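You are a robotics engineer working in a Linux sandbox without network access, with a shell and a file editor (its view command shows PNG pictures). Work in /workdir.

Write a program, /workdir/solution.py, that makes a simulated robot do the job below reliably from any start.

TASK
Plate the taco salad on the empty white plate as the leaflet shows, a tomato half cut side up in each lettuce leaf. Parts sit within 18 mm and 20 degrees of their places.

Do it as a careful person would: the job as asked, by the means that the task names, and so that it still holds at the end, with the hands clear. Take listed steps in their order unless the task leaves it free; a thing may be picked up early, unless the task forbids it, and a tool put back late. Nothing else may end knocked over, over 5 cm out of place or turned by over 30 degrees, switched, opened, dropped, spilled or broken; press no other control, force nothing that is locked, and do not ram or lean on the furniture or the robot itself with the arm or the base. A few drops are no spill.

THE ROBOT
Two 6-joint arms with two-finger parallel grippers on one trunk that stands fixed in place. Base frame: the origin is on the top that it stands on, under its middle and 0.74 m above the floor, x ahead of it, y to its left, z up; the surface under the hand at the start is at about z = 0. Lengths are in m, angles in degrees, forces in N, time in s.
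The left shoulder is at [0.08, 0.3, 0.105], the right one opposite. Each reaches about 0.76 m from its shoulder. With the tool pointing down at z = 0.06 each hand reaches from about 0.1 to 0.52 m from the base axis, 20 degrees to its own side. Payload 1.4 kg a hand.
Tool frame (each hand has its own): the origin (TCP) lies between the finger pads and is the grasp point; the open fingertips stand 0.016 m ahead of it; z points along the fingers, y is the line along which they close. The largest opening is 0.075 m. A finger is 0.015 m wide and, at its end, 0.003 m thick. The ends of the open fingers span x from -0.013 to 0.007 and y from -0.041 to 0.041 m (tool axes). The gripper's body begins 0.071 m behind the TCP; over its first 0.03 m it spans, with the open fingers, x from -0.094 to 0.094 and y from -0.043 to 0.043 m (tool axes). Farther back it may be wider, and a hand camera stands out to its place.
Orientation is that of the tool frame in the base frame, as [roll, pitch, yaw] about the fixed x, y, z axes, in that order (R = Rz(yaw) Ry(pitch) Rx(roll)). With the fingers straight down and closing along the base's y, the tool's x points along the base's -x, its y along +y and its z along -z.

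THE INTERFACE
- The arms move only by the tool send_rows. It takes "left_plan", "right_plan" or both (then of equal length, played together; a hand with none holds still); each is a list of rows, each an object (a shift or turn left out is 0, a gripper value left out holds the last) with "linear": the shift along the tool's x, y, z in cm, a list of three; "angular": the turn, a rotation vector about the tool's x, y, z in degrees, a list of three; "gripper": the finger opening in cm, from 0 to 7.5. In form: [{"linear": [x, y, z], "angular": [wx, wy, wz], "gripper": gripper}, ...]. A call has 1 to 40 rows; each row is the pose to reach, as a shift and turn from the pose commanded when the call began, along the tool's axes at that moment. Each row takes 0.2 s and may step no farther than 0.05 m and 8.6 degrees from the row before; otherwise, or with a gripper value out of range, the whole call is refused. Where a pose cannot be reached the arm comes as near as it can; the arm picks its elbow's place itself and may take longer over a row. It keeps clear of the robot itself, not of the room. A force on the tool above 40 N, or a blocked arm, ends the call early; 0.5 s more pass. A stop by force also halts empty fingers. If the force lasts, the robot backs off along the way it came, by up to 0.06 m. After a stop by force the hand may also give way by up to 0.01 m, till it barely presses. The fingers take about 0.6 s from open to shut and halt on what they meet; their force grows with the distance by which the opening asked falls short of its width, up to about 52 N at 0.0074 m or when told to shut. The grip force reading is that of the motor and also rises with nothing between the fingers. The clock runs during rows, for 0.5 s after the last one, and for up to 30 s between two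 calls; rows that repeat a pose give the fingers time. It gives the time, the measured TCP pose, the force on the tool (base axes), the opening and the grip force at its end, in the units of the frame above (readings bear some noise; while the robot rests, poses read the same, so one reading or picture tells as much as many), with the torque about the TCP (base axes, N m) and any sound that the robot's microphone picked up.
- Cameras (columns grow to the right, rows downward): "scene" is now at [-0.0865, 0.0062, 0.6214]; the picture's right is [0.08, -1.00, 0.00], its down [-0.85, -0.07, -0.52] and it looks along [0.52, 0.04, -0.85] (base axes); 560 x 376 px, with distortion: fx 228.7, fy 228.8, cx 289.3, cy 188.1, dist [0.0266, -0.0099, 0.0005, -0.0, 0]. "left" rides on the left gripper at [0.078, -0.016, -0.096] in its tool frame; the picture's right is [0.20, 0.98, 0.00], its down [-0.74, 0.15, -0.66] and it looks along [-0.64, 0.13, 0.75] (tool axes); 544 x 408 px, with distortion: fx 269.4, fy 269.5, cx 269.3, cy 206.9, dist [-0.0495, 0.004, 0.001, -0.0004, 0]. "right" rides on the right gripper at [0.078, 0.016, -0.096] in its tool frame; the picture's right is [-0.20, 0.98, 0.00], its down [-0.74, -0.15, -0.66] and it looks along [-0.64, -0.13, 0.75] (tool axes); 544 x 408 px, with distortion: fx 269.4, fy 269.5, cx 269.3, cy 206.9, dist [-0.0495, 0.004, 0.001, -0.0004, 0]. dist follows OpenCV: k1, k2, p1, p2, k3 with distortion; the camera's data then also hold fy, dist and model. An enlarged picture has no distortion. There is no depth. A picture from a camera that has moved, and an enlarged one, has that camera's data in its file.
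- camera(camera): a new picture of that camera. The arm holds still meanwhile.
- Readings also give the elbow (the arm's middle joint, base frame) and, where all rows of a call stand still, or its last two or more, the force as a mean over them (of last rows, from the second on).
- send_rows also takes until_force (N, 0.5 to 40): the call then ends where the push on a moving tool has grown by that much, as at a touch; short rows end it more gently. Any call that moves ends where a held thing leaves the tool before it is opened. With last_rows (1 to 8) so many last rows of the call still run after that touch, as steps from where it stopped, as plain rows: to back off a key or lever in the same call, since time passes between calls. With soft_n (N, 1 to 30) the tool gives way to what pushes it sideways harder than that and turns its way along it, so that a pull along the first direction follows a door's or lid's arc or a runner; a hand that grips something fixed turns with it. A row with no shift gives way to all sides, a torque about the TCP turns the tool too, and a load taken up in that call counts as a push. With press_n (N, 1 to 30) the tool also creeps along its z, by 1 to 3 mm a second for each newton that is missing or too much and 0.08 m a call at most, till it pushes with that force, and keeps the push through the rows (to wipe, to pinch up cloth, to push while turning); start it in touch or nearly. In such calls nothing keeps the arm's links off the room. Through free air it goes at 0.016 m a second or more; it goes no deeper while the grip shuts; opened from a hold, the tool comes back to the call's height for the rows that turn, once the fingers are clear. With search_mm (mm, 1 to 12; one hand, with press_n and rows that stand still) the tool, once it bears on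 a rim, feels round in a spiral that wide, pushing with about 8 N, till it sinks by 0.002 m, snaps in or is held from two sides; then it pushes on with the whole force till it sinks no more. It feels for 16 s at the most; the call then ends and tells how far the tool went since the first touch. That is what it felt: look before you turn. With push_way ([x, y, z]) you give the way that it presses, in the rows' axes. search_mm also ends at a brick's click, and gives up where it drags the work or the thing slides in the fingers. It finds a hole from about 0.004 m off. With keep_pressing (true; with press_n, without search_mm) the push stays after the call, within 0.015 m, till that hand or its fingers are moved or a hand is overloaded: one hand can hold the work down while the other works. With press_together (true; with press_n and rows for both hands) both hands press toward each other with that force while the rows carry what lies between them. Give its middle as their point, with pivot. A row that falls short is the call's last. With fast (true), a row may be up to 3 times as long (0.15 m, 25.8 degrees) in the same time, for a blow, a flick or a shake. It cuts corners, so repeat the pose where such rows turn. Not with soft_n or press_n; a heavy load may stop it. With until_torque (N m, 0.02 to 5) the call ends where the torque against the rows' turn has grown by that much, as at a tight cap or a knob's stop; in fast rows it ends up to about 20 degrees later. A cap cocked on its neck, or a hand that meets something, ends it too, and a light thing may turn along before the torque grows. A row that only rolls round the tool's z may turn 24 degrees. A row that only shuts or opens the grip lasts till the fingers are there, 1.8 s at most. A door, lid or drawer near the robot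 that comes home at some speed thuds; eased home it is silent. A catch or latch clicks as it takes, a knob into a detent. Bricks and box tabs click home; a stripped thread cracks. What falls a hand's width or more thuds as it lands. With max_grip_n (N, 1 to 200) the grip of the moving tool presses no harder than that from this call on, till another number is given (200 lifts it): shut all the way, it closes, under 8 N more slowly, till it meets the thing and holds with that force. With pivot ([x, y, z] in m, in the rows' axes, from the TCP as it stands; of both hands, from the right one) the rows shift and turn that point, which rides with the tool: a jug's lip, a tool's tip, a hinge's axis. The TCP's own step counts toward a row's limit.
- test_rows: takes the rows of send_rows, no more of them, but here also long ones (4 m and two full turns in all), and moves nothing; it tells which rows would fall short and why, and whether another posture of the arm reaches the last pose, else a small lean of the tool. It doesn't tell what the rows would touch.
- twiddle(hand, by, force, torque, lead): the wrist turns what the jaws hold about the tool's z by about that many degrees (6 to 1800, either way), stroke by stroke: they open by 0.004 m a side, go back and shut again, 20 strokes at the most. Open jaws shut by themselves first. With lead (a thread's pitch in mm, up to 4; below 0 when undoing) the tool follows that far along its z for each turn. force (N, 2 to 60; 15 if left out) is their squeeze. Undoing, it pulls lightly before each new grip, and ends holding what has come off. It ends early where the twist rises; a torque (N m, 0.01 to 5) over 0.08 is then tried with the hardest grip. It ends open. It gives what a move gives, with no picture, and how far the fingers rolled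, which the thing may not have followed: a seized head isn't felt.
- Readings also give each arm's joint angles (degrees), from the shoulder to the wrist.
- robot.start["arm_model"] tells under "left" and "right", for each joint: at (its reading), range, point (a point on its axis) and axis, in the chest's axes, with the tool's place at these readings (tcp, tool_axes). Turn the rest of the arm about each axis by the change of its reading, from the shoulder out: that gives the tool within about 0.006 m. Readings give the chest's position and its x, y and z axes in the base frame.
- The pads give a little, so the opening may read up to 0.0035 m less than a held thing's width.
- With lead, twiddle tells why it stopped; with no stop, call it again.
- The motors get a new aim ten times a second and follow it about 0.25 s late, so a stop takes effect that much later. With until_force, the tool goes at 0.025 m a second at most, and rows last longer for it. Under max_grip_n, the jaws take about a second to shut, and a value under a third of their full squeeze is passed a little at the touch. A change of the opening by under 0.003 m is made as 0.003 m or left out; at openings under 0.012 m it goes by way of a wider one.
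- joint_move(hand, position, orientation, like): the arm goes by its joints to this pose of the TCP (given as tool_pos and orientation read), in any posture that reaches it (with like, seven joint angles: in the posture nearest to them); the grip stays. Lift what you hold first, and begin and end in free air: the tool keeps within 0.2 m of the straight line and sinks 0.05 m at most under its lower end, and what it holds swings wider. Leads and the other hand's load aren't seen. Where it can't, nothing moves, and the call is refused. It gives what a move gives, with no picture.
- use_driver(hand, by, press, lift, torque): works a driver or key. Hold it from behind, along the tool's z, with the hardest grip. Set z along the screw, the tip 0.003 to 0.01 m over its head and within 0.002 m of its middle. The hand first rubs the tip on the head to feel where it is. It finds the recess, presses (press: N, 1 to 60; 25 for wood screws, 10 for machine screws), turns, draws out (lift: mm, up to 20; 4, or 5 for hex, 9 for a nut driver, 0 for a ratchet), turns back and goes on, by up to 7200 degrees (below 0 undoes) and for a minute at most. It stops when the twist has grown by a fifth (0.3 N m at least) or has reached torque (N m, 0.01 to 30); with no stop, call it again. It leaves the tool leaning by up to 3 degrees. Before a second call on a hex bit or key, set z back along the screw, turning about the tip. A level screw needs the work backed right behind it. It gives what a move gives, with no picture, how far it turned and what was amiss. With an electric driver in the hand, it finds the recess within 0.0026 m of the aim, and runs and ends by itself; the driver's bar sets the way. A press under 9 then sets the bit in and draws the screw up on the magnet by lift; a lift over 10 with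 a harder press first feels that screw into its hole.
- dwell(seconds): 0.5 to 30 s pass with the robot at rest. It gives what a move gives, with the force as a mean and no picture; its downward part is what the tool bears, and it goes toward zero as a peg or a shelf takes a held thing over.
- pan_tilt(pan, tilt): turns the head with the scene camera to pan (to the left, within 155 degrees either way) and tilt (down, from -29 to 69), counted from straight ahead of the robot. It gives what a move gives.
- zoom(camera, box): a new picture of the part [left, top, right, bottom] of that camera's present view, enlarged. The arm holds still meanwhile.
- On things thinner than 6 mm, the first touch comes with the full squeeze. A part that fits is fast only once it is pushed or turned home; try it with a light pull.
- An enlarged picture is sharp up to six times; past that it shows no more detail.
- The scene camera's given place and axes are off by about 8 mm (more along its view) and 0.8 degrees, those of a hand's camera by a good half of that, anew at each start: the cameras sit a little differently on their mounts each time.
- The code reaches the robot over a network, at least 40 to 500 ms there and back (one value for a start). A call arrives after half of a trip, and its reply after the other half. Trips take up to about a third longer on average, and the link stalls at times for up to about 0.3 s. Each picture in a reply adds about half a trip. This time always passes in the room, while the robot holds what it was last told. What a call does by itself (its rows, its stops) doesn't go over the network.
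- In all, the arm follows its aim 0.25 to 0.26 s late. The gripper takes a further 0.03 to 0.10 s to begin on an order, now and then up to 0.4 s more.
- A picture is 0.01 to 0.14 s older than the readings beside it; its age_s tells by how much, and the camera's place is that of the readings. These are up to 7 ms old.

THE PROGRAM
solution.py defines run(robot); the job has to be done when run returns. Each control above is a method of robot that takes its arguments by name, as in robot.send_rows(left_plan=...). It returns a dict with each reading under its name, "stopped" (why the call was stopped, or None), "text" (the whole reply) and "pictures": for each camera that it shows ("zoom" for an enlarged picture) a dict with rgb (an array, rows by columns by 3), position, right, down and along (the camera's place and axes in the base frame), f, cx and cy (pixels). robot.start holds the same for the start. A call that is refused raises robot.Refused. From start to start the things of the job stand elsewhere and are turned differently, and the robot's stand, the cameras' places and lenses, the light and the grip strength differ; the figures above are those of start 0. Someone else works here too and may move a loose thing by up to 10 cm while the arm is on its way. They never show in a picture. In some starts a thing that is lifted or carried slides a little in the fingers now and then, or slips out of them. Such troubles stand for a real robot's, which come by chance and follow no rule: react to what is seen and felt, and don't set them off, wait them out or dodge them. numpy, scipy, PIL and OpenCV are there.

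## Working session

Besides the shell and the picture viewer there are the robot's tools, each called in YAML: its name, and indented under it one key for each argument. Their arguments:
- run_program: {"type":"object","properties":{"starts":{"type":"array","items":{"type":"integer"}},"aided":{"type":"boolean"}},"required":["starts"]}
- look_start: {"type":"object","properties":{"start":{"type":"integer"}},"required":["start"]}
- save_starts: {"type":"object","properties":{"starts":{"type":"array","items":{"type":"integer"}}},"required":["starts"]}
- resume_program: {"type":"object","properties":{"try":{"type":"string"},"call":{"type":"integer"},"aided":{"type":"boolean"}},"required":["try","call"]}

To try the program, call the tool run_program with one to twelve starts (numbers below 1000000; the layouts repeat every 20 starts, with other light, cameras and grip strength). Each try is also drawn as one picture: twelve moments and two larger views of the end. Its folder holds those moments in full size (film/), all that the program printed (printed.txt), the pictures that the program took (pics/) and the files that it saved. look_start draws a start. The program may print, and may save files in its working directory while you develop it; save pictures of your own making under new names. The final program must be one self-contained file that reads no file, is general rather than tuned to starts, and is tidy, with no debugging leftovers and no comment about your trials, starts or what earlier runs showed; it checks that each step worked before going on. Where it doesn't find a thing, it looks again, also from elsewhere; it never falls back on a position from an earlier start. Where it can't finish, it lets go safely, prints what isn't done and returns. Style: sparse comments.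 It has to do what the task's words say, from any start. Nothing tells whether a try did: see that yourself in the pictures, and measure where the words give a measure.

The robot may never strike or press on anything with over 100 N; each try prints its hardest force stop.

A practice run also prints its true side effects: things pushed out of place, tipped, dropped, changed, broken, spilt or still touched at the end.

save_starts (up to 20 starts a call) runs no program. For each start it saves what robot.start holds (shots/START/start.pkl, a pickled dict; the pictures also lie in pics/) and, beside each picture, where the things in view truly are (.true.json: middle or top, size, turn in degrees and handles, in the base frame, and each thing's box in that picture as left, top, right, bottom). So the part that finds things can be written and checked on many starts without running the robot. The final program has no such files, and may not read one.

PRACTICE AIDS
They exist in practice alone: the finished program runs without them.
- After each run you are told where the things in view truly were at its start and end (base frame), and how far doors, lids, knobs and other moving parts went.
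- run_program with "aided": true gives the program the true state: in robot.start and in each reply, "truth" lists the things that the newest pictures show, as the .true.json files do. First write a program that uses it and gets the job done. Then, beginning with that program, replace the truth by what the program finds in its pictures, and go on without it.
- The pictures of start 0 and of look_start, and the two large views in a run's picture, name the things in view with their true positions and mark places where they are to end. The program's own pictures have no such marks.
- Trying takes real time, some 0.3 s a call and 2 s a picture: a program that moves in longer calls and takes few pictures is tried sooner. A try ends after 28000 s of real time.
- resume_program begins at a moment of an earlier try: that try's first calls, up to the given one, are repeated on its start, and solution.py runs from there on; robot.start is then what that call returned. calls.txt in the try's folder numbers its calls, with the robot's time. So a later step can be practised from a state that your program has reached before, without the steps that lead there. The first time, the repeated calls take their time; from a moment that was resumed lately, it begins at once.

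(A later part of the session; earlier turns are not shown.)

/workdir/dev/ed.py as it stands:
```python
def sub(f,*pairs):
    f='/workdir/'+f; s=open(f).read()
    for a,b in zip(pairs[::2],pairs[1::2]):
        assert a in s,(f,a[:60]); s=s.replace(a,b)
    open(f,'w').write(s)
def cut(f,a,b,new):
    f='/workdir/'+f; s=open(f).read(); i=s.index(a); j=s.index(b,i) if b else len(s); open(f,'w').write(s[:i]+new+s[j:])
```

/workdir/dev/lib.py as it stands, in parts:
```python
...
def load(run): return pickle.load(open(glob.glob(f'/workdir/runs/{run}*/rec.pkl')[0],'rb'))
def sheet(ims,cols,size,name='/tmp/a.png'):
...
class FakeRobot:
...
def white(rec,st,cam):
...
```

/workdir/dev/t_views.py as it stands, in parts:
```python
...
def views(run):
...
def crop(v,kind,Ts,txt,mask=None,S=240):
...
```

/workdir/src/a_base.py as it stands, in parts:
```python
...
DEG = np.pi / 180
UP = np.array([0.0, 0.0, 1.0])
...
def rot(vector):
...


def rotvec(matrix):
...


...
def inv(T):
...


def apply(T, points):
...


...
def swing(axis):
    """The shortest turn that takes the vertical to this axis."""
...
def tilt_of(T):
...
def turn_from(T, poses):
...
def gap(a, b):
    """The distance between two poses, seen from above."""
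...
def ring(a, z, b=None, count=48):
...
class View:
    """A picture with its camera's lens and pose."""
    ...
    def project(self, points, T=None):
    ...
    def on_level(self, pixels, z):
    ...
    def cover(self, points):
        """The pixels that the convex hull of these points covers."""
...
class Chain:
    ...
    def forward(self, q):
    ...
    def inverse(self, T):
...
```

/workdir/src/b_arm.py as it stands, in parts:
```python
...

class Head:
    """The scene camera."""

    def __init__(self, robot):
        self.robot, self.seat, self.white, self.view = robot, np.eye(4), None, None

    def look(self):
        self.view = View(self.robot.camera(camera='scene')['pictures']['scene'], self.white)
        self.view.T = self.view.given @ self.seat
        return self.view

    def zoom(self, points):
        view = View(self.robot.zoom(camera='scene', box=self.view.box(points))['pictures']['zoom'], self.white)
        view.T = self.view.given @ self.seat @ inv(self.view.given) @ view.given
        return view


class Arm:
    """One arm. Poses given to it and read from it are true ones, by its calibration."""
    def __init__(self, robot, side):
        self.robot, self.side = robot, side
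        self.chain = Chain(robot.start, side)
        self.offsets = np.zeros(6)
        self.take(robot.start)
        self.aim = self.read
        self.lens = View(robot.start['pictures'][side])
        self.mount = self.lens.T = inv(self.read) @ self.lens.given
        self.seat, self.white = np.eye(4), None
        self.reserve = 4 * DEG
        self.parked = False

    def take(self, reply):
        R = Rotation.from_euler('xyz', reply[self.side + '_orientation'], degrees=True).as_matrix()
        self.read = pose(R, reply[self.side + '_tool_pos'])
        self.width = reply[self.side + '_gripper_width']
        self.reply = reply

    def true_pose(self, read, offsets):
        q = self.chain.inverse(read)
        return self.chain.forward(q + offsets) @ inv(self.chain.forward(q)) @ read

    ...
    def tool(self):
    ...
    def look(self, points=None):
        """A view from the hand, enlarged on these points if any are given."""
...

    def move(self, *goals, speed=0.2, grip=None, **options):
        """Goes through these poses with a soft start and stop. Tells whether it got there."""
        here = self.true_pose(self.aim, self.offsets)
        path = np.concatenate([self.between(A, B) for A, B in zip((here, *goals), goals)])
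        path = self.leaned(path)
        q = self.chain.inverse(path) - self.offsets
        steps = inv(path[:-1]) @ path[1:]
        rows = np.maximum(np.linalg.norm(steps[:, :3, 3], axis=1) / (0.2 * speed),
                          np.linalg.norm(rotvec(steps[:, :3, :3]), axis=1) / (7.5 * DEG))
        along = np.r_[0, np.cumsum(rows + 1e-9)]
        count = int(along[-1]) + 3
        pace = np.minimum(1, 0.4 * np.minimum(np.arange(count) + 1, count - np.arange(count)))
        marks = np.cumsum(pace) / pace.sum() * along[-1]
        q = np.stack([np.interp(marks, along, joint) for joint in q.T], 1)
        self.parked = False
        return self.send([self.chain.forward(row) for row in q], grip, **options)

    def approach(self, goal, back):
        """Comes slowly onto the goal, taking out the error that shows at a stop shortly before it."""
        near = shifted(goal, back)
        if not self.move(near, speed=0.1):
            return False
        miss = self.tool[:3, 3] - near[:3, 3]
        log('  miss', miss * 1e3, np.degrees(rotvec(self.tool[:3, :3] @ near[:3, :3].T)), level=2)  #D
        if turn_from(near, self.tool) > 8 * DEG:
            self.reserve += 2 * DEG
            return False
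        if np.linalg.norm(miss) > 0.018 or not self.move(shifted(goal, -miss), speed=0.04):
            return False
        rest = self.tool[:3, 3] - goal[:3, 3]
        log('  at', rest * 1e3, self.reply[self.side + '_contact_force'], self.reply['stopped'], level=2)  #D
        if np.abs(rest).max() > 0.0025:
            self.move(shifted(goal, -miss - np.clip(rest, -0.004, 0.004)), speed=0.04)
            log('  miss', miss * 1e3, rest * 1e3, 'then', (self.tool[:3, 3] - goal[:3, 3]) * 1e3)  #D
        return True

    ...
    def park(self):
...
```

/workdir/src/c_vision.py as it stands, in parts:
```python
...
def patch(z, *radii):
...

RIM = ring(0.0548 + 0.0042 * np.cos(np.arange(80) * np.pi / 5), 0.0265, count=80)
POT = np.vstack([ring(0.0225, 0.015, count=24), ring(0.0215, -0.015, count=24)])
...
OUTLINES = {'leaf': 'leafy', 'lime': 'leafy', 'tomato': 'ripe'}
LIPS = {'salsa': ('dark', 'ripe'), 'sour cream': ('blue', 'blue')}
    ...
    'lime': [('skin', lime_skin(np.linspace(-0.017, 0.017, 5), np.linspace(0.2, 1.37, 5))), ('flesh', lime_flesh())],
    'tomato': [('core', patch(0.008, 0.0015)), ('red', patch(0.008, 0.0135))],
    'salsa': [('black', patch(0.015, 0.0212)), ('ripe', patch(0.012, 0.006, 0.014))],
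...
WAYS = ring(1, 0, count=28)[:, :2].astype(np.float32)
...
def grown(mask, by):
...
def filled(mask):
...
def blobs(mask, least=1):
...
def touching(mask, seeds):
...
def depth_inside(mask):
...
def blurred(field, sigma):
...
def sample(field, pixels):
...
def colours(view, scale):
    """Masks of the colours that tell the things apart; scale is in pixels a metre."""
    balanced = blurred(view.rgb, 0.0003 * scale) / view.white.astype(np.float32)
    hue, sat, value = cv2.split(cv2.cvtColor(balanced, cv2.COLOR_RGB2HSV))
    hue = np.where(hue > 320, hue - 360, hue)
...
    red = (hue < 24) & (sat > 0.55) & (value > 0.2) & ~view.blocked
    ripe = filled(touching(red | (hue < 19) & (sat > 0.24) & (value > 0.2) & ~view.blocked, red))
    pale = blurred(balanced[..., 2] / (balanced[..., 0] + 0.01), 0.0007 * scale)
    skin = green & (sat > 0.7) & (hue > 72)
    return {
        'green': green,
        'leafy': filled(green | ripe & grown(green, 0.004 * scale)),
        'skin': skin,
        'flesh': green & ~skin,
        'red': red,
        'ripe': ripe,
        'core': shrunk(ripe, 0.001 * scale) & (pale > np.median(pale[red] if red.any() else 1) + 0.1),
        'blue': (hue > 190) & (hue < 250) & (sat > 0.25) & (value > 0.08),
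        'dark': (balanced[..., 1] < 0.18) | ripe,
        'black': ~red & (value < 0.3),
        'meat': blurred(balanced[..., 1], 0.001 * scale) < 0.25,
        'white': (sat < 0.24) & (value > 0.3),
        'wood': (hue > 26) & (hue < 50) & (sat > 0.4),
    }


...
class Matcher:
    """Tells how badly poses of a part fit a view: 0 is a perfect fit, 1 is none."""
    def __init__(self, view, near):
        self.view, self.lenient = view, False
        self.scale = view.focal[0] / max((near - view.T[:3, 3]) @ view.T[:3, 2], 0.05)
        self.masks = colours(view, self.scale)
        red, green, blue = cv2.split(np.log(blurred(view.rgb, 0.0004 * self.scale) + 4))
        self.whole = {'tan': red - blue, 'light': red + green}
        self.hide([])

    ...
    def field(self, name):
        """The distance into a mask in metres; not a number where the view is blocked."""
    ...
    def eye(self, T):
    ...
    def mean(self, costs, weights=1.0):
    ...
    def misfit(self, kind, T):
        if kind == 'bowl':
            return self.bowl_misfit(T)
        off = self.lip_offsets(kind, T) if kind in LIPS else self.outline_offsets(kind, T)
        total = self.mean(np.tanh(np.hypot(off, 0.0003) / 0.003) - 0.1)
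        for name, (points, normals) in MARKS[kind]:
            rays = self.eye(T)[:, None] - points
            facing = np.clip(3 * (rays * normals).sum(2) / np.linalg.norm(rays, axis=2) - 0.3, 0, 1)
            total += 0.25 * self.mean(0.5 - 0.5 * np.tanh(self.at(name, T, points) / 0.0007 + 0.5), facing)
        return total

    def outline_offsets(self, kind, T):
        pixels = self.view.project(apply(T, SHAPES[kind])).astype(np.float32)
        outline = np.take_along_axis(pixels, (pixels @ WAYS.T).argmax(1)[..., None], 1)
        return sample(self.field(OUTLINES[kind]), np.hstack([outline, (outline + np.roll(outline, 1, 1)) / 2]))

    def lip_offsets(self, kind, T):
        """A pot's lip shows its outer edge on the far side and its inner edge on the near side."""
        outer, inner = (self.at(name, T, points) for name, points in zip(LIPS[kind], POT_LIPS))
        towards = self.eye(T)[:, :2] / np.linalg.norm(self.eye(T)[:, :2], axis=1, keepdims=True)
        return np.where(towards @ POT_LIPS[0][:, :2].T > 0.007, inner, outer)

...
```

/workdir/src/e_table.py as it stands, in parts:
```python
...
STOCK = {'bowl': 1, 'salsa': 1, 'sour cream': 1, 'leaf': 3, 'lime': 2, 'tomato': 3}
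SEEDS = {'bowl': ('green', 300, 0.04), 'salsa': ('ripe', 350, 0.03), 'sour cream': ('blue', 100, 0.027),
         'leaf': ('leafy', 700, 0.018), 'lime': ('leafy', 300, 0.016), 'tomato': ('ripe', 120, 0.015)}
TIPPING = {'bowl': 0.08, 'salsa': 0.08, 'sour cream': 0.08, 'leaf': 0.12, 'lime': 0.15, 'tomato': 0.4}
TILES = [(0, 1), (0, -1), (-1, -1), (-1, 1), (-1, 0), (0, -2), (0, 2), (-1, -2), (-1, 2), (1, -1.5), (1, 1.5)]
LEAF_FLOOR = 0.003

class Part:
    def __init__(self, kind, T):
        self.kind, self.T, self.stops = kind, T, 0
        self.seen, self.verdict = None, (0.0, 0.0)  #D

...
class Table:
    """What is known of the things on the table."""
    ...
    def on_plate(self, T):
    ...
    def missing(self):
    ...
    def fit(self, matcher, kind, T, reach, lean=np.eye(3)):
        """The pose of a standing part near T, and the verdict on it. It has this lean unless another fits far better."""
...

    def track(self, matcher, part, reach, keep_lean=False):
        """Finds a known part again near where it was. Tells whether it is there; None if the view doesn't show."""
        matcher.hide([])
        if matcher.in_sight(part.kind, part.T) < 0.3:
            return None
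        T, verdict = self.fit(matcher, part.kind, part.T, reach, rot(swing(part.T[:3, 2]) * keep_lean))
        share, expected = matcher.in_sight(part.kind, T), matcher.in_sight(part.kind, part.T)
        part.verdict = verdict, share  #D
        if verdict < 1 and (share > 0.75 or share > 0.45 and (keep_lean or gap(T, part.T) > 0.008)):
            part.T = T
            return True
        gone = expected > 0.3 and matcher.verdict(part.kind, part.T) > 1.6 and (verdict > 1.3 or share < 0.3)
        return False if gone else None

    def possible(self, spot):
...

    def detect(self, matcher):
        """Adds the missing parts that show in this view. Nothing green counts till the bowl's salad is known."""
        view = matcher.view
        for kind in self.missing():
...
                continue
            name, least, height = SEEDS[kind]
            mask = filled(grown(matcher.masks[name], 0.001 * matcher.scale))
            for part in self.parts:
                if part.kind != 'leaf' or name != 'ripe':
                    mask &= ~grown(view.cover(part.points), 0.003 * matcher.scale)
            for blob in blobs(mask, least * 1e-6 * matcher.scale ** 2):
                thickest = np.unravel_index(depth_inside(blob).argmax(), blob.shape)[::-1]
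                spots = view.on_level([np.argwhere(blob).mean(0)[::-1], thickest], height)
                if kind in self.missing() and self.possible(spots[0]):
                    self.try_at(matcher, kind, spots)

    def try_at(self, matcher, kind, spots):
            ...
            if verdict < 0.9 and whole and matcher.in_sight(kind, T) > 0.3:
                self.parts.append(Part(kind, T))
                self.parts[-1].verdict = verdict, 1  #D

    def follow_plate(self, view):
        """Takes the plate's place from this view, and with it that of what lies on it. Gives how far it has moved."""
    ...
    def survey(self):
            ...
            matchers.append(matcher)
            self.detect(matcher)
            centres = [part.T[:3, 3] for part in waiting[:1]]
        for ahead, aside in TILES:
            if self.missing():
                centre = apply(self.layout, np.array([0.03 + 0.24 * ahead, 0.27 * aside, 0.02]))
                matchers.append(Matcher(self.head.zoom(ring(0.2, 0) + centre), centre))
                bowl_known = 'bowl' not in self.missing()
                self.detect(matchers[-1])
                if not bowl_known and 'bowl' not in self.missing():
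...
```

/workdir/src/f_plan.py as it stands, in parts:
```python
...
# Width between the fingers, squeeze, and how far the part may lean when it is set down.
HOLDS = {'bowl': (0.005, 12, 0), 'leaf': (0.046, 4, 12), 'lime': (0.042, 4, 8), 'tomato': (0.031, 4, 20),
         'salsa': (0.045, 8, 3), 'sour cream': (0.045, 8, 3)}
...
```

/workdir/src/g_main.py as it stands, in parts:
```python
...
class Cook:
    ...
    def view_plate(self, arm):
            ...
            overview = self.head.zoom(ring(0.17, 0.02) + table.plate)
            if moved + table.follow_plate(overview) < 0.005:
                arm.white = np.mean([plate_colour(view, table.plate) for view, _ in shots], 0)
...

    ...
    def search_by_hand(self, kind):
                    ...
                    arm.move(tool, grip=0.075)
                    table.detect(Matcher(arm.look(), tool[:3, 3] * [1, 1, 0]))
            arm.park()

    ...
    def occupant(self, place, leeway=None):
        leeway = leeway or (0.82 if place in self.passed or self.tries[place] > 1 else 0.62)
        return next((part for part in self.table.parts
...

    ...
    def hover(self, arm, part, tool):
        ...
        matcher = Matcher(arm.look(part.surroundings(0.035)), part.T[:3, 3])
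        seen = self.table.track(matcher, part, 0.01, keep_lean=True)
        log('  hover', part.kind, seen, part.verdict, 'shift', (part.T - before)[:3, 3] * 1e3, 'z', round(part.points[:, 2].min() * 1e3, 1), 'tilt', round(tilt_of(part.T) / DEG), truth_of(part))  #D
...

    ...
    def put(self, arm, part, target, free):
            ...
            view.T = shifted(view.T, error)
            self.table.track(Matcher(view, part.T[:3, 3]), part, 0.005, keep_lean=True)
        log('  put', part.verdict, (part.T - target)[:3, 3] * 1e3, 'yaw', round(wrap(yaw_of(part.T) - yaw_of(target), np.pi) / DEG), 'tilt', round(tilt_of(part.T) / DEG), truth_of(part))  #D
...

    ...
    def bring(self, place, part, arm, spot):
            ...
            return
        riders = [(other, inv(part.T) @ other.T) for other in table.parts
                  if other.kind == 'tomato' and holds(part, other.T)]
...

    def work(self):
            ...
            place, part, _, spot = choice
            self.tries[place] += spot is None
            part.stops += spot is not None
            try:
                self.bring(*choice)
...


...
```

```bash
cd /workdir/runs/011_start0; grep -v -E '^  (rim|shut|set down)' printed.txt | cut -c1-150 | head -75; cd ../011_start1; ls pics | tr '\n' ' '
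```

```text
calibration [(array([-0.6,  0.4,  0. ,  2.3,  1.1, -0.5]), array([ 3.9, -2.9, -0.3])), (array([ 0.3,  0.5, -0.3,  1.5,  1.1, -0.9]), array([ 2.6, -3.3
facing 0.5 0.0 plate [332.5  63.4   0. ]
SURVEY 44 11  worst tomato 0.67 
options [(2.9, None, 'l', False), (1002.5, None, 'r', False)]
  hover bowl True (0.40 0.98) shift [-3.2 -1.2  2. ] z 3.8 tilt 0 | err [-7.1  6.5 -3.2] yaw 1 ttilt 0 z 0.034
  in hand 0.33 [-0.6  4.   0.4] [-3.  -0.6  3.4] 0.0042 | err [-4.2  8.8 -1.6] yaw 1 ttilt 5 z 0.062
  put (0.26 0.99) [ 1.7 -3.7  1. ] yaw 0 tilt 0 | err [-3.6  5.5  1. ] yaw 2 ttilt 0 z 0.033
SURVEY 66 11  worst tomato 0.57 bow2/3
options [(5.7, -68, 'r', False), (5.7, 68, 'l', False)]
  hover leaf True (0.46 1.00) shift [ 1.3 -5.4  0.1] z 7.6 tilt 0 | err [-3.6  0.8  0.1] yaw 2 ttilt 0 z 0.018
  in hand 0.37 [1.  0.5 1. ] [-2.2  1.1  3. ] 0.0437 | err [-6.7  1.6  0.3] yaw -1 ttilt 11 z 0.087
  put (0.54 1.00) [-0.6 -1.1  1.9] yaw 0 tilt 0 | err [-5.   5.   1.4] yaw 2 ttilt 0 z 0.017
SURVEY 88 11  worst leaf 0.83 bow2/3 lea2/8
options [(6.6, 0, 'r', False), (7.5, 0, 'r', False)]
  hover leaf True (0.36 1.00) shift [ 2.  -4.4 -1.1] z 8.2 tilt 0 | err [-3.3  1.3  0.7] yaw 1 ttilt 0 z 0.018
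  in hand 0.21 [0.2 2.7 0.7] [-1.8  0.6  2.1] 0.0443 | err [-5.   5.8  2. ] yaw 0 ttilt 4 z 0.079
  put (0.32 1.00) [ 3.2 -2.4  2. ] yaw 5 tilt 5 | err [-5.   2.6  1.5] yaw 4 ttilt 0 z 0.017
SURVEY 110 11  worst leaf 0.85 bow2/4 lea2/4 lea2/8
options [(7.0, 68, 'l', False), (9.1, 68, 'r', True)]
  hover leaf True (0.50 1.00) shift [ -0.9 -11.8   4.4] z 3.7 tilt 12 | err [-1.8 -9.5 -0.6] yaw -2 ttilt 0 z 0.018
  in hand 0.36 [-1.5  0.2 -1.2] [0.8 3.2 0.9] 0.0416 | err [ 0.8  2.5 -5.8] yaw -3 ttilt 16 z 0.094
  put (0.68 1.00) [-10.    5.9   1.6] yaw 5 tilt 0 | err [-8.9  4.7  1.1] yaw 1 ttilt 0 z 0.017
SURVEY 132 11  worst leaf 0.84 bow2/4 lea2/4 lea5/8 lea3/6
options [(3.0, -68, 'r', False), (4.9, 0, 'r', False)]
  hover tomato True (0.50 1.00) shift [-2.  -5.9  0.1] z 7.7 tilt 0 | err [-5.1 -0.4  1. ] yaw -77 ttilt 0 z 0.015
  in hand 0.36 [-1.   0.5 -0.4] [ 0.1  0.4 -0. ] 0.0277 | err [-5.5  2.9  1.8] yaw -80 ttilt 0 z 0.059
  put (0.12 1.00) [-0.3  4.7 -1. ] yaw -15 tilt 0 | err [-4.6  7.8 -0.7] yaw -80 ttilt 0 z 0.017
SURVEY 154 11  worst leaf 0.85 bow2/5 lea2/4 lea5/8 lea2/9 tom1/4
options [(7.5, 0, 'r', False), (7.9, 68, 'l', False)]
  hover tomato True (0.38 1.00) shift [ 3.9 -9.9 -6.1] z -1.8 tilt 59 | err [-3.4 -1.6 -1.8] yaw 15 ttilt 43 z 0.011
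no grasp on the tomato is in reach; looking again
SURVEY 163 11  worst leaf 0.83 bow2/5 lea2/4 lea5/8 lea1/8 tom1/4
options [(7.6, 0, 'r', False), (7.9, 68, 'l', False)]
  hover tomato True (0.37 1.00) shift [-3.6 -6.2  3.9] z 1.9 tilt 51 | err [-4.4 -2.5  1. ] yaw 20 ttilt 43 z 0.011
  miss [0.8 2.  3. ] [-0.6 -0.7 -3.9] then [-0.5 -0.2 -0.1]
  in hand 0.63 [-2.1  0.1 -1.5] [-0.1 -0.1 -0.1] 0.0281 | err [-6.2  3.1  5.3] yaw 16 ttilt 13 z 0.046
  miss [-1.3 -0.2 -1.5] [0.9 0.8 4.9] then [0.6 1.4 3.3]
  put (0.22 0.11) [0.6 1.6 0. ] yaw -60 tilt 0 | err [-2.4  5.1  0.4] yaw 14 ttilt 0 z 0.017
SURVEY 186 11  worst leaf 0.85 bow2/5 lea2/8 lea5/8 lea2/8 tom1/1 tom1/4
options [(7.9, 68, 'l', False), (13.7, 68, 'l', True)]
  hover tomato True (0.67 1.00) shift [-14.4  -4.2   0.3] z 7.2 tilt 77 | err [-123.7  430.7    3.3] yaw 78 ttilt 0 z 0.017
  miss [0.1 2.4 2.5] [0.8 1.  2.9] then [ 1.2 -0.1  1.4]
the fingers missed the tomato; looking again
SURVEY 201 11  worst tomato 0.88 bow2/5 lea2/8 lea5/8 lea2/8 tom1/1 tom1/4
options [(8.9, 68, 'l', False), (13.9, 68, 'l', True)]
  hover tomato True (0.53 1.00) shift [-19.4  12.4   0.6] z 6.9 tilt 77 | err [-132.1  435.4    3.1] yaw 28 ttilt 0 z 0.017
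the fingers missed the tomato; looking again
SURVEY 215 11  worst tomato 0.85 bow2/5 lea2/8 lea5/8 lea1/8 tom1/1 tom1/4
options [(10.9, 68, 'l', False), (14.8, 68, 'l', True)]
  hover tomato True (0.56 1.00) shift [ -5.7 -12.4   2.1] z 7.6 tilt 90 | err [-140.7  437.     5.9] yaw -0 ttilt 0 z 0.017
  hover tomato True (0.54 1.00) shift [-1.2 -0.2 -0.6] z 7.0 tilt 90 | err [-141.9  436.8    5.3] yaw 5 ttilt 0 z 0.017
the fingers missed the tomato; looking again
SURVEY 231 11  worst leaf 0.84 bow2/5 lea2/8 lea5/8 lea2/8 tom1/1 tom1/4
options [(12.5, 68, 'l', False), (15.4, 68, 'l', True)]
  hover tomato None (0.60 0.02) shift [0. 0. 0.] z 6.8 tilt 86 | err [-134.3  435.3    4.5] yaw -3 ttilt 0 z 0.017
the tomato is not where it was; looking again
SURVEY 239 11  worst leaf 0.85 bow2/5 lea2/8 lea5/9 lea1/8 tom1/1 tom1/4
options [(12.3, 68, 'l', False), (15.6, 68, 'l', True)]
  hover tomato True (0.60 0.89) shift [41.3 31.2 -0.9] z 3.4 tilt 109 | err [-93.  466.3   3.5] yaw -72 ttilt 0 z 0.017
no grasp on the tomato is in reach; looking again
SURVEY 247 11  worst leaf 0.85 bow2/5 lea2/8 lea5/8 lea1/9 tom1/1 tom1/4
options [(1.6, 156, 'l', False), (3.6, -156, 'l', False)]
  hover salsa True (0.16 1.00) shift [-2.2  2.3  1.2] z 6.5 tilt 0 | err [-9.2  6.1 -0.5] yaw -46 ttilt 0 z 0.022
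  in hand 0.34 [-0.2  1.1 -0.4] [ 0.  -0.3  0.3] 0.0441 | err [-6.5  2.5  0.3] yaw -46 ttilt 0 z 0.056
  put (0.51 1.00) [-3.  -0.4 -0.3] yaw -16 tilt 0 | err [-6.7  2.  -0.3] yaw -47 ttilt 0 z 0.021
SURVEY 268 11  worst leaf 0.85 bow3/5 lea2/8 lea5/8 lea1/9 tom1/2 tom1/4 sal1/3
options [(3.6, -156, 'l', False), (5.6, -156, 'r', False)]
  hover sour cream True (0.05 1.00) shift [-3.6  0.1 -0.5] z 2.4 tilt 0 | err [-10.8   1.7   2.4] yaw 82 ttilt 0 z 0.015
  in hand 0.26 [-0.8 -0.1 -0.1] [ 0.2  0.9 -0.1] 0.0443 | err [-7.8  3.2  3.1] yaw 83 ttilt 2 z 0.062
  put (0.22 1.00) [-0.4  0.3  1.8] yaw -66 tilt 0 | err [-5.4  2.7  1.8] yaw 76 ttilt 0 z 0.021
SURVEY 288 11  worst leaf 0.84 bow3/5 lea2/8 lea5/8 lea1/8 tom1/2 tom1/4 sou1/2 sal1/3
options [(5.9, 115, 'r', False), (5.9, 115, 'r', False)]
  hover lime True (0.21 1.00) shift [-0.8 -6.6  1. ] z 8.1 tilt 0 | err [-2.9 -2.8  1.1] yaw 2 ttilt 0 z 0.019
  in hand 0.24 [0.2 0.6 0.4] [ 0.2  0.8 -1. ] 0.0407 | err [-6.7  4.6  1.3] yaw 2 ttilt 6 z 0.087
  put (0.84 0.99) [ 1.3  0.7 -0.1] yaw -8 tilt 0 | err [-5.2  6.  -0.1] yaw -6 ttilt 0 z 0.018
000_left.json 000_left.png 000_right.json 000_right.png 000_scene.json 000_scene.png 005_scene.json 005_scene.png 008_left.json 008_left.png 010_left.json 010_left.png 013_left.json 013_left.png 015_left.json 015_left.png 018_scene.json 018_scene.png 019_zoom.json 019_zoom.png 022_left.json 022_left.png 024_left.json 024_left.png 027_left.json 027_left.png 029_left.json 029_left.png 032_scene.json 032_scene.png 033_zoom.json 033_zoom.png 036_left.json 036_left.png 038_left.json 038_left.png 041_left.json 041_left.png 043_left.json 043_left.png 046_scene.json 046_scene.png 047_zoom.json 047_zoom.png 050_left.json 050_left.png 052_left.json 052_left.png 055_left.json 055_left.png 057_left.json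 057_left.png 060_scene.json 060_scene.png 061_zoom.json 061_zoom.png 
```

```bash
cd /workdir/dev; cat > rep.py <<'E'
from t_views import *
class Run:
    def __init__(s,name):
        s.dir=glob.glob(f'/workdir/runs/{name}*')[0]
        s.start,s.calls,s.parts,s.seat,s.white,s.leaflet,s.facing,arms=pickle.load(open(s.dir+'/calls.pkl','rb'))
        s.arms=[Arm(FakeRobot(s.start),side) for side in('left','right')]
        for a,c in zip(s.arms,arms): a.offsets,a.seat,a.white=c
    def head(s,n):
        """view of call n (1-based)"""
        full=[View(c[2]['pictures']['scene']) for c in s.calls[:n] if c[0]=='camera' and c[1]['camera']=='scene'][-1]
        v=View(list(s.calls[n-1][2]['pictures'].values())[0],s.white); v.T=full.given@s.seat@inv(full.given)@v.given; return v
    def survey(s,k):
        n,plate,parts=s.parts[k]; i=n
        while s.calls[i-1][0]=='zoom': i-=1
        return [s.head(j) for j in range(i,n+1)],plate,[Part(*p) for p in parts]
def overlay(v,parts,mask=None,k=1.5):
    im=cv2.resize(np.ascontiguousarray(v.rgb),None,fx=k,fy=k,interpolation=cv2.INTER_CUBIC)
    if mask is not None: cv2.drawContours(im,cv2.findContours(cv2.resize(mask.astype(np.uint8),None,fx=k,fy=k,interpolation=cv2.INTER_NEAREST),cv2.RETR_LIST,cv2.CHAIN_APPROX_NONE)[0],-1,(255,255,0),1)
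    for p in parts: cv2.polylines(im,[cv2.convexHull(np.clip((v.project(p.points)+.5)*k,-5000,5000).astype(np.int32))],True,(255,0,255),1)
    return im
E
cat > /tmp/x.py <<'E'
import sys; sys.path.insert(0,'/workdir/dev')
from rep import *
R=Run('011_start0'); vs,plate,parts=R.survey(-1); M=Matcher(vs[1],plate)
ims=[overlay(vs[1],parts,M.masks['leafy'])]
vs,plate,parts=R.survey(0); print(len(vs))
v=[v for v in vs[1:] if (np.abs(v.project(np.array([[.33,.5,.01]]))/v.size-.5)<.45).all()][0]; M=Matcher(v,np.array([.33,.5,0])); ims.append(overlay(v,parts,M.masks['ripe']))
for v in vs[1:]:
    M=Matcher(v,plate); h,s,val=cv2.split(cv2.cvtColor(blurred(v.rgb,.5)/v.white.astype(np.float32),cv2.COLOR_RGB2HSV)); h=np.where(h>320,h-360,h)
    for b in sorted(blobs(M.masks['red'],40),key=lambda b:-b.sum())[:5]: print(v.on_level([np.argwhere(b).mean(0)[::-1]],.015)[0,:2]*1e3,b.sum(),np.percentile(h[b],[10,50,90]),np.median(s[b]).round(2),np.median(val[b]).round(2))
sheet(ims,2,(840,562))
a=R.arms[1]; a.take(R.calls[-1][2] if 'right_tool_pos' in R.calls[-1][2] else R.calls[-2][2]); a.aim=a.read
def send(poses,*x,**k):
    P=np.array([a.aim]+poses); s=inv(P[:-1])@P[1:]; print(np.linalg.norm(s[:,:3,3],axis=1)*1e3,np.linalg.norm(rotvec(s[:,:3,:3]),axis=1)/DEG); print(np.array([a.chain.inverse(p) for p in P[:7]])/DEG)
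a.send=send; a.park()
E
python /tmp/x.py
```

```text
6
[313.8 298.4] 1561 [ 5.5 12.8 16.3] 0.96 0.57
[322.7 537.9] 197 [7.7 8.1 8.8] 0.84 0.64
[288.4 491.3] 191 [8.1 8.4 8.9] 0.85 0.66
[272.  532.6] 169 [ 6.3  8.6 10.7] 0.79 0.62
[378.5 566.9] 146 [4.8 7.7 8.8] 0.76 0.57
[ 415.7 -344.3] 799 [12.5 17.9 20.9] 0.9 0.88
[ 270.9 -412.7] 674 [12.5 16.4 22.4] 0.92 0.65
[ 483.8 -383.5] 450 [11.7 15.7 20.6] 0.91 0.73
[ 270.8 -412.6] 286 [13.6 16.2 22.2] 0.91 0.65
[312.  297.7] 652 [ 8.5 13.1 16.4] 0.95 0.57
[266.  558.4] 232 [ 7.1  9.6 16.2] 0.86 0.39
[288.2 491.3] 83 [7.9 8.5 9.1] 0.84 0.64
[271.8 532.6] 75 [ 6.2  8.4 10.7] 0.78 0.56
[257.4 509.5] 66 [11.8 19.2 21.8] 0.64 0.27
[11.9 20.7 42.  50.1 43.  43.5 42.9 24.9 25.1 25.1 25.1 25.1 25.1 25.1 25.1 25.1 25.1 25.1 25.1 25.1 25.1 25.1 25.1 25.1 25.1 25.1 25.1 25.1 25.1 25.1 25.1 25.1 20.6 17.5] [1.5 0.8 1.9 1.9 2.2 2.8 4.3 7.1 7.3 7.3 7.3 7.3 7.3 7.3 7.4 7.4 7.4 7.4 7.4 7.4 7.4 7.4 7.4 7.4 7.4 7.4 7.4 7.4 7.4 7.4 7.4 7.4 5.7 2.6]
[[ 63.5  53.7  30.3  82.7  84.3 -49.9]
 [ 63.5  51.9  30.9  82.3  84.3 -49.9]
 [ 63.1  44.7  41.2  78.8  84.3 -49.5]
 [ 62.2  32.5  61.2  72.2  84.4 -48.9]
 [ 61.2  20.8  79.6  66.5  84.5 -48.2]
 [ 59.9  11.4  91.5  64.   84.6 -47.3]
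 [ 58.3   2.5 101.7  62.9  84.7 -46.2]]
```

View /tmp/a.png

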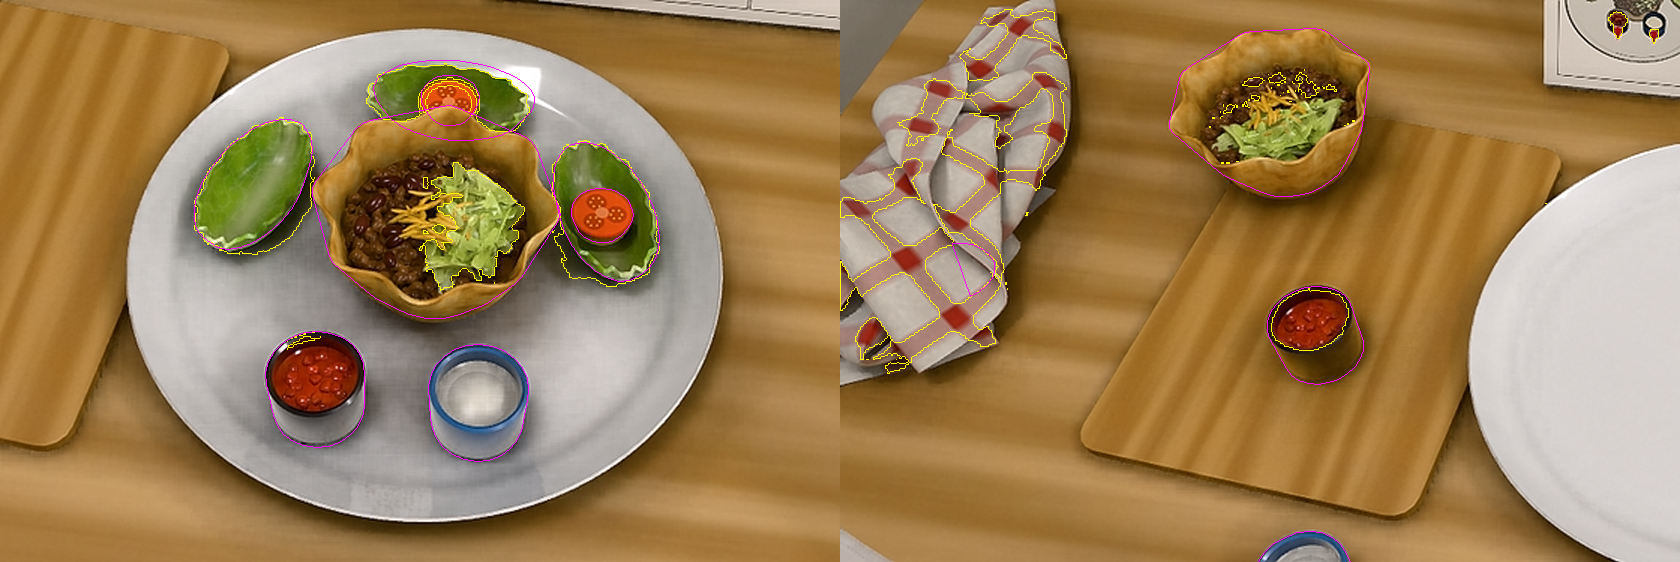

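```bash
cd /workdir/dev; cat > /tmp/e.py <<'E'
import sys; sys.path.insert(0,'/workdir/dev')
from ed import *
sub('src/c_vision.py',
"""    green = (hue > np.where(sat > 0.55, 47, 57)) & (hue < 150) & (sat > 0.17) & (value > 0.12) & ~view.blocked
""","""    green = (hue > np.where(sat > 0.55, 47, 57)) & (hue < 150) & (value > 0.1) & ~view.blocked
    green &= sat > np.interp(value, (0.3, 0.6), (0.38, 0.17))
""",
"'leafy': filled(green | ripe & grown(green, 0.004 * scale)),","'leafy': filled(green | grown(touching(ripe, grown(green, 0.003 * scale)), 0.0015 * scale)),",
"        'ripe': ripe,\n","        'ripe': ripe,\n        'scarlet': red & (hue > 10.5) & (sat > 0.7),\n",
"('red', patch(0.008, 0.0135))]","('red', tomato_red())]",
"RIM = ring(0.0548",'''def tomato_red():
    face, up = patch(0.008, 0.0135)
    skin = np.vstack([ring(np.cos(t), -np.sin(t), count=8) for t in (0.3, 0.7, 1.1)])
    return np.vstack([face, 0.008 * UP + 0.0135 * skin]), np.vstack([up, skin])


RIM = ring(0.0548''')
sub('src/e_table.py',"'tomato': ('ripe', 120, 0.015)","'tomato': ('scarlet', 130, 0.015)",
"if part.kind != 'leaf' or name != 'ripe':","if part.kind != 'leaf' or kind != 'tomato':",
"self.kind, self.T, self.stops = kind, T, 0","self.kind, self.T, self.doubt, self.stops = kind, T, doubt, 0",
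"def __init__(self, kind, T):","def __init__(self, kind, T, doubt=0.0):",
"self.parts.append(Part(kind, T))","self.parts.append(Part(kind, T, verdict))",
"""    def detect(self, matcher):
        \"\"\"Adds the missing parts that show in this view. Nothing green counts till the bowl's salad is known.\"\"\"
        view = matcher.view
        for kind in self.missing():
            if kind in ('leaf', 'lime') and 'bowl' in self.missing():
                continue
            name, least, height = SEEDS[kind]
            mask = filled(grown(matcher.masks[name], 0.001 * matcher.scale))
            for part in self.parts:
                if part.kind != 'leaf' or kind != 'tomato':
                    mask &= ~grown(view.cover(part.points), 0.003 * matcher.scale)
            for blob in blobs(mask, least * 1e-6 * matcher.scale ** 2):
                thickest = np.unravel_index(depth_inside(blob).argmax(), blob.shape)[::-1]
                spots = view.on_level([np.argwhere(blob).mean(0)[::-1], thickest], height)
                if kind in self.missing() and self.possible(spots[0]):
                    self.try_at(matcher, kind, spots)
""","""    def detect(self, matchers):
        \"\"\"Adds the missing parts that show in these views, keeping the best matches of each kind.\"\"\"
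        for kind in self.missing():
            known = len(self.parts)
            room = STOCK[kind] - sum(part.kind == kind for part in self.parts)
            for matcher in matchers * 2 if kind in ('leaf', 'lime', 'tomato') else matchers:
                for spots in self.unexplained(matcher, kind):
                    self.try_at(matcher, kind, spots)
            self.parts[known:] = sorted(self.parts[known:], key=lambda part: part.doubt)[:room]

    def unexplained(self, matcher, kind):
        \"\"\"For each patch of this kind's colour that no known part covers, its middle and its thickest spot.\"\"\"
        name, least, height = SEEDS[kind]
        mask = filled(grown(matcher.masks[name], 0.001 * matcher.scale))
        for part in self.parts:
            if part.kind != 'leaf' or kind != 'tomato':
                mask &= ~grown(matcher.view.cover(part.points), 0.003 * matcher.scale)
        for blob in blobs(mask, least * 1e-6 * matcher.scale ** 2):
            thickest = np.unravel_index(depth_inside(blob).argmax(), blob.shape)[::-1]
            spots = matcher.view.on_level([np.argwhere(blob).mean(0)[::-1], thickest], height)
            if self.possible(spots[0]) and (kind, thickest) not in matcher.tried:
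                matcher.tried.add((kind, thickest))
                yield spots
""")
sub('src/c_vision.py',"self.view, self.lenient = view, False","self.view, self.lenient, self.tried = view, False, set()")
cut('src/e_table.py',"            self.detect(matcher)\n            centres",None,"""            centres = [part.T[:3, 3] for part in waiting[:1]]
        for tiles in TILES:
            if self.missing():
                centres = apply(self.layout, np.array([[0.03 + 0.24 * ahead, 0.27 * aside, 0.02] for ahead, aside in tiles]))
                matchers += [Matcher(self.head.zoom(ring(0.2, 0) + centre), centre) for centre in centres]
                self.detect(matchers)
""")
cut('src/e_table.py',"TILES = ","LEAF_FLOOR","TILES = [[(0, 1), (0, -1), (-0.7, -1), (-0.7, 1), (-1, 0)], [(0, -2), (0, 2), (-1, -2), (-1, 2), (1, -1.5), (1, 1.5)]]\n")
sub('src/g_main.py',"table.detect(Matcher(arm.look(), tool[:3, 3] * [1, 1, 0]))","table.detect([Matcher(arm.look(), tool[:3, 3] * [1, 1, 0])])",
"if moved + table.follow_plate(overview) < 0.005:","if max(moved, table.follow_plate(overview)) < 0.008:",
"0.01, keep_lean=True)","0.01, close=True)","0.005, keep_lean=True)","0.005, close=True)",
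"            self.tries[place] += spot is None\n","",
"        riders = [(other","        self.tries[place] += 0 if free else 0.6\n        riders = [(other",
"            part.stops += spot is not None\n","            self.tries[place] += 0.4 if spot is None else 0.2\n            part.stops += spot is not None\n",
"self.tries[place] > 1 else","self.tries[place] > 1.9 else")
sub('src/e_table.py',"reach, keep_lean=False)","reach, close=False)",
"        T, verdict = self.fit(matcher, part.kind, part.T, reach, rot(swing(part.T[:3, 2]) * keep_lean))\n",
"        keep_lean = close and part.kind != 'tomato'\n        T, verdict = self.fit(matcher, part.kind, part.T, reach, rot(swing(part.T[:3, 2]) * keep_lean))\n",
"(keep_lean or gap","(close or gap")
sub('src/f_plan.py',"'tomato': (0.031, 4, 20)","'tomato': (0.031, 4, 28)")
cut('src/b_arm.py',"        count = int(along[-1]) + 3","    def approach","""        self.parked = False
        for count in range(int(along[-1]) + 3, 2 * int(along[-1]) + 20):
            pace = np.minimum(1, 0.4 * np.minimum(np.arange(count) + 1, count - np.arange(count)))
            marks = np.cumsum(pace) / pace.sum() * along[-1]
            joints = np.stack([np.interp(marks, along, joint) for joint in q.T], 1)
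            poses = np.array([self.aim] + [self.chain.forward(row) for row in joints])
            if rows_for(poses, 0.049, 8.4 * DEG).max() < 1:
                break
        return self.send(poses[1:], grip)

""")
cut('src/b_arm.py',"        steps = inv(path[:-1])","        self.parked = False\n        for count","        along = np.r_[0, np.cumsum(rows_for(path, 0.2 * speed, 7.5 * DEG) + 1e-9)]\n")
sub('src/b_arm.py',"speed=0.2, grip=None, **options):","speed=0.2, grip=None):","class Head:",'''def rows_for(poses, shift, turn):
    """How many rows of this length each step between these poses takes."""
    steps = inv(poses[:-1]) @ poses[1:]
    return np.maximum(np.linalg.norm(steps[:, :3, 3], axis=1) / shift, turn_from(np.eye(4), steps) / turn)


class Head:''')
E
python /tmp/e.py; cat > /tmp/x.py <<'E'
import sys,time; sys.path.insert(0,'/workdir/dev')
from rep import *
import lib; lib.VERB=2
R=Run('011_start0'); vs,plate,parts=R.survey(0)
tb=Table(None); tb.plate,tb.leaflet,tb.facing=plate,R.leaflet,R.facing
t=time.time(); tb.detect([Matcher(v,v.on_level([v.size/2],0)[0]) for v in vs[1:]]); print(time.time()-t,tb.missing())
vs,plate,parts=R.survey(-1); tb.parts=parts; M=Matcher(vs[1],plate)
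for p in parts:
    if tb.on_plate(p.T): b=p.T; print(p.kind,tb.track(M,p,.005),np.array(p.verdict)*100,(p.T-b)[:3,3]*1e3,round(tilt_of(p.T)/DEG))
ims=[overlay(vs[1],parts,M.masks['leafy'])]
tb.parts=[]
for r in views('011_start0'):
    if r['label']=='hover' and r['kind']=='tomato':
        T,v=tb.fit(Matcher(r['view'],r['T'][:3,3]),'tomato',r['before'],.01); print(r['T'][:2,3]*1e3,round(v,2),round(tilt_of(T)/DEG))
sheet(ims,1,(840,562))
E
python /tmp/x.py
```

```text
  try bowl [440.1 353.6  28.7] 0.39 0.53 1.0
  try bowl [ 397.1 -217.9   38.1] 0.45 0.93 1.0
  try bowl [ 298.8 -205.7   31.1] 0.59 1.69 1.0
  try bowl [ 257.5 -336.7   39.8] 0.65 1.28 1.0
  try bowl [ 190.4 -210.5   39.9] 0.58 1.33 0.87
  try bowl [ 252.6 -313.3   40.2] 0.63 1.29 1.0
  try bowl [ 303.2 -205.6   30.9] 0.41 1.63 0.68
  try bowl [ 316.  -330.8   30.9] 0.53 1.82 0.7
  try bowl [ 189.7 -211.4   39.8] 0.59 1.33 1.0
  try bowl [ 253.3 -311.3   40. ] 0.61 1.37 1.0
  try salsa [537.5 548.7  20.4] 0.54 1.04 0.42
  try salsa [306.4 489.   19.1] 0.75 2.05 1.0
  try salsa [301.  288.9  20.3] 0.27 0.18 1.0
  try salsa [ 402.5 -328.8   18.1] 0.82 2.02 1.0
  try salsa [ 259.9 -440.6   19.6] 0.59 1.04 0.29
  try salsa [300.5 549.9  19.7] 0.51 1.04 0.33
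  try salsa [310.5 481.5  19.4] 0.46 1.04 0.33
  try sour cream [143.3 251.9  18.7] 0.47 1.34 0.04
  try sour cream [160.1 247.   17.6] 0.31 0.25 1.0
  try leaf [ 429.  -233.7   18.1] 0.27 0.45 1.0
  try leaf [ 295.8 -219.9   19.7] 0.3 0.49 1.0
  try leaf [ 300.2 -345.6   17.4] 0.72 2.52 1.0
  try leaf [ 235.2 -222.9   13.6] 0.31 0.38 1.0
  try leaf [ 269.6 -343.4   21.3] 0.65 1.9 1.0
  try leaf [ 325.3 -345.    17.3] 0.57 2.15 0.74
  try leaf [ 270.5 -344.7   20. ] 0.61 1.74 1.0
  try lime [ 309.8 -351.5   18.5] 0.1 0.45 1.0
  try lime [ 254.7 -351.8   18.8] 0.32 0.56 1.0
  try tomato [ 480.6 -381.8   15.2] 0.35 0.52 1.0
  try tomato [ 407.7 -335.7   16.9] 0.27 0.28 1.0
  try tomato [ 269.5 -409.5   16. ] 0.33 0.44 1.0
  try tomato [ 410.9 -341.1   15.7] 0.31 0.51 1.0
4.771670579910278 []
bowl True [ 46.5 100. ] [ 0.2  0.  -0.3] 0
salsa True [ 28.7 100. ] [ 0.1  0.  -0.1] 0
leaf True [55.3 93.4] [ 1.3  0.6 -0.4] 0
leaf None [32.8 59.2] [0. 0. 0.] 5
leaf True [ 69.5 100. ] [-0.1 -0.4  0. ] 0
tomato None [15.8 28. ] [0. 0. 0.] 0
tomato True [ 39.3 100. ] [ 0. -0.  0.] 0
sour cream True [ 15.4 100. ] [-0.   0.   0.1] 0
[ 407.9 -346.4] 0.49 0
[ 484.6 -392.6] 0.22 60
[ 483.6 -393.5] 0.24 62
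[305.3 487.7] 1.01 78
[296.9 492.4] 0.46 0
[288.3 494. ] 0.67 0
[287.1 493.8] 0.81 95
[294.7 492.3] 1.06 0
[336.  523.3] 1.0 130
```

```bash
cd /workdir/dev; cat > /tmp/e.py <<'E'
import sys; sys.path.insert(0,'/workdir/dev')
from ed import *
sub('src/e_table.py',"""                self.parts.append(Part(kind, T, verdict))
                self.parts[-1].verdict = verdict, 1  #D
""","""                twins = [part for part in self.parts if gap(part.T, T) < 0.02 and (kind, part.kind) != ('tomato', 'leaf')]
                if not twins:
                    self.parts.append(Part(kind, T, verdict))
                    self.parts[-1].verdict = verdict, 1  #D
                elif twins[0].kind == kind and verdict < twins[0].doubt:
                    twins[0].T, twins[0].doubt = T, verdict
""")
E
python /tmp/e.py; cat > /tmp/x.py <<'E'
import sys,time; sys.path.insert(0,'/workdir/dev')
from rep import *
R=Run('011_start0'); vs,plate,parts=R.survey(0)
tb=Table(None); tb.plate,tb.leaflet,tb.facing=plate,R.leaflet,R.facing; ims=[]
def face(v,T,txt,M):
    im=crop(v,'tomato',[T],txt,M.masks['core'],300); px=v.project(Part('tomato',T).points); c=px.mean(0); r=max(np.ptp(px,axis=0).max()*0.8,10); k=150/r
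    cv2.polylines(im,[((v.project(apply(T,ring(.0153,.008)))-c)*k+150).astype(np.int32)],True,(0,255,255),1); return im
for r in [r for r in views('011_start0') if r['label']=='hover' and r['kind']=='tomato'][:3]+[r for r in views('010') if r['label']=='hover' and r['kind']=='tomato' and tilt_of(r['T'])>.7][-2:]:
    M=Matcher(r['view'],r['T'][:3,3]); T,v=tb.fit(M,'tomato',r['before'],.01); ims.append(face(r['view'],T,'%.2f %.0f'%(v,tilt_of(T)/DEG),M))
for v in vs[1:]:
    M=Matcher(v,v.on_level([v.size/2],0)[0])
    for s in list(tb.unexplained(M,'tomato')):
        tb.parts=[]; tb.try_at(M,'tomato',s)
        if tb.parts: p=tb.parts[0]; ims.append(face(v,p.T,'%.2f %.0f'%(p.doubt,tilt_of(p.T)/DEG),M))
sheet(ims[:10],5,(300,300))
E
python /tmp/x.py
```

```text
(no output)
```

View /tmp/a.png

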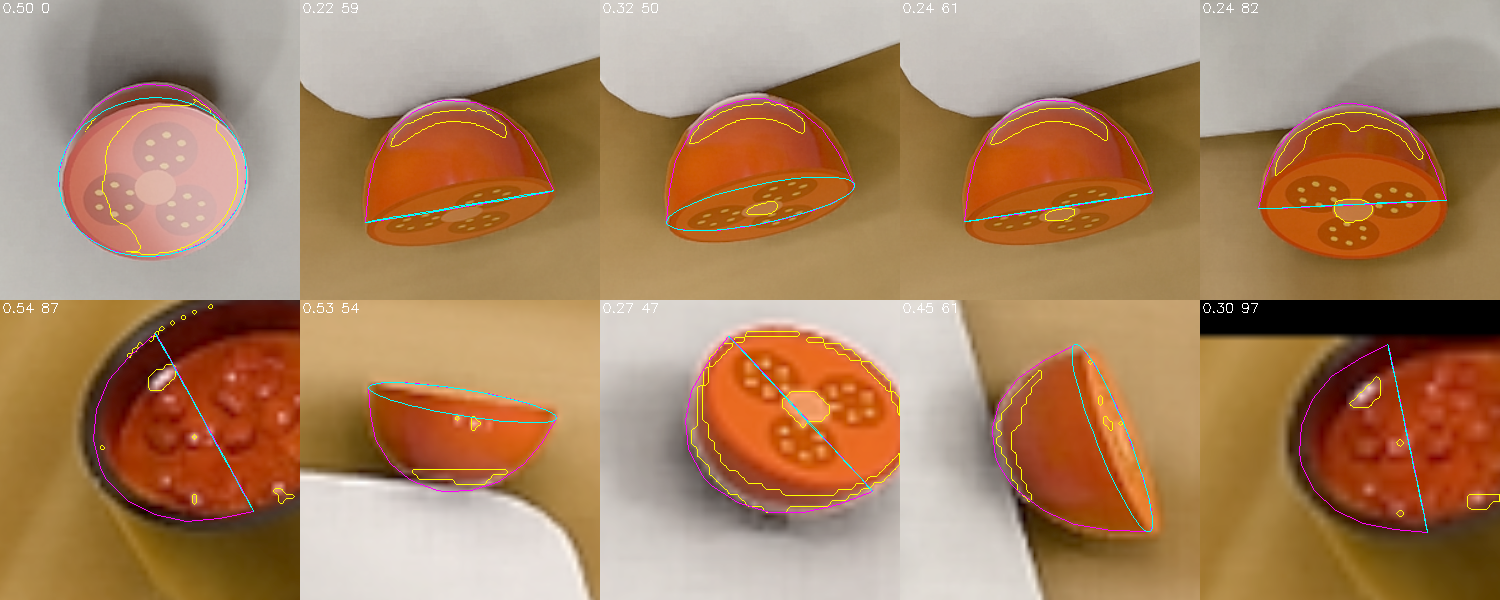

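```bash
cd /workdir/dev; cat > /tmp/e.py <<'E'
import sys; sys.path.insert(0,'/workdir/dev')
from ed import *
sub('src/c_vision.py',"""        off = self.lip_offsets(kind, T) if kind in LIPS else self.outline_offsets(kind, T)
        total = self.mean(np.tanh(np.hypot(off, 0.0003) / 0.003) - 0.1)
""","""        off, weights = self.lip_offsets(kind, T) if kind in LIPS else self.outline_offsets(kind, T)
        total = self.mean(np.tanh(np.hypot(off, 0.0003) / 0.003) - 0.1, weights)
""","""        outline = np.take_along_axis(pixels, (pixels @ WAYS.T).argmax(1)[..., None], 1)
        return sample(self.field(OUTLINES[kind]), np.hstack([outline, (outline + np.roll(outline, 1, 1)) / 2]))
""","""        corners = np.take_along_axis(pixels, (pixels @ WAYS.T).argmax(1)[..., None], 1)
        sides = np.roll(corners, 1, 1) - corners
        lengths = np.tile(np.linalg.norm(sides, axis=2), 3) + 1e-6
        outline = np.hstack([corners + share * sides for share in (0.1, 0.5, 0.9)])
        return sample(self.field(OUTLINES[kind]), outline), lengths / lengths.mean(1, keepdims=True)
""","0.007, inner, outer)","0.007, inner, outer), 1.0")
E
python /tmp/e.py; python /tmp/x.py;  OMP_NUM_THREADS=1 OPENBLAS_NUM_THREADS=1 python -c "
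import shutil; shutil.copy('/tmp/a.png','/tmp/b.png')"; OMP_NUM_THREADS=1 OPENBLAS_NUM_THREADS=1 python t_fit.py sals,leaf,lime,toma
```

```text
multiprocessing.pool.RemoteTraceback: 
"""
Traceback (most recent call last):
  File "/workdir/dev/t_fit.py", line 14, in one
    T,ver=tb.fit(M,k,pose(rot_z(t['yaw']*DEG),c),.01,.1)
          ~~~~~~^^^^^^^^^^^^^^^^^^^^^^^^^^^^^^^^^^^^^^^^
  File "/workdir/src/e_table.py", line 87, in fit
    plain = pose(lean @ rot_z(yaw_of(tipped)), tipped[:3, 3])
                 ~~~~~^~~~~~~~~~~~~~~~~~~~~~~
ValueError: matmul: Input operand 0 does not have enough dimensions (has 0, gufunc core with signature (n?,k),(k,m?)->(n?,m?) requires 1)
"""

The above exception was the direct cause of the following exception:

Traceback (most recent call last):
  File "/workdir/dev/t_fit.py", line 19, in <module>
    R=sum(Pool(2).map(one,RUNS),[]); ims=[]
          ~~~~~~~~~~~^^^^^^^^^^
ValueError: matmul: Input operand 0 does not have enough dimensions (has 0, gufunc core with signature (n?,k),(k,m?)->(n?,m?) requires 1)
```

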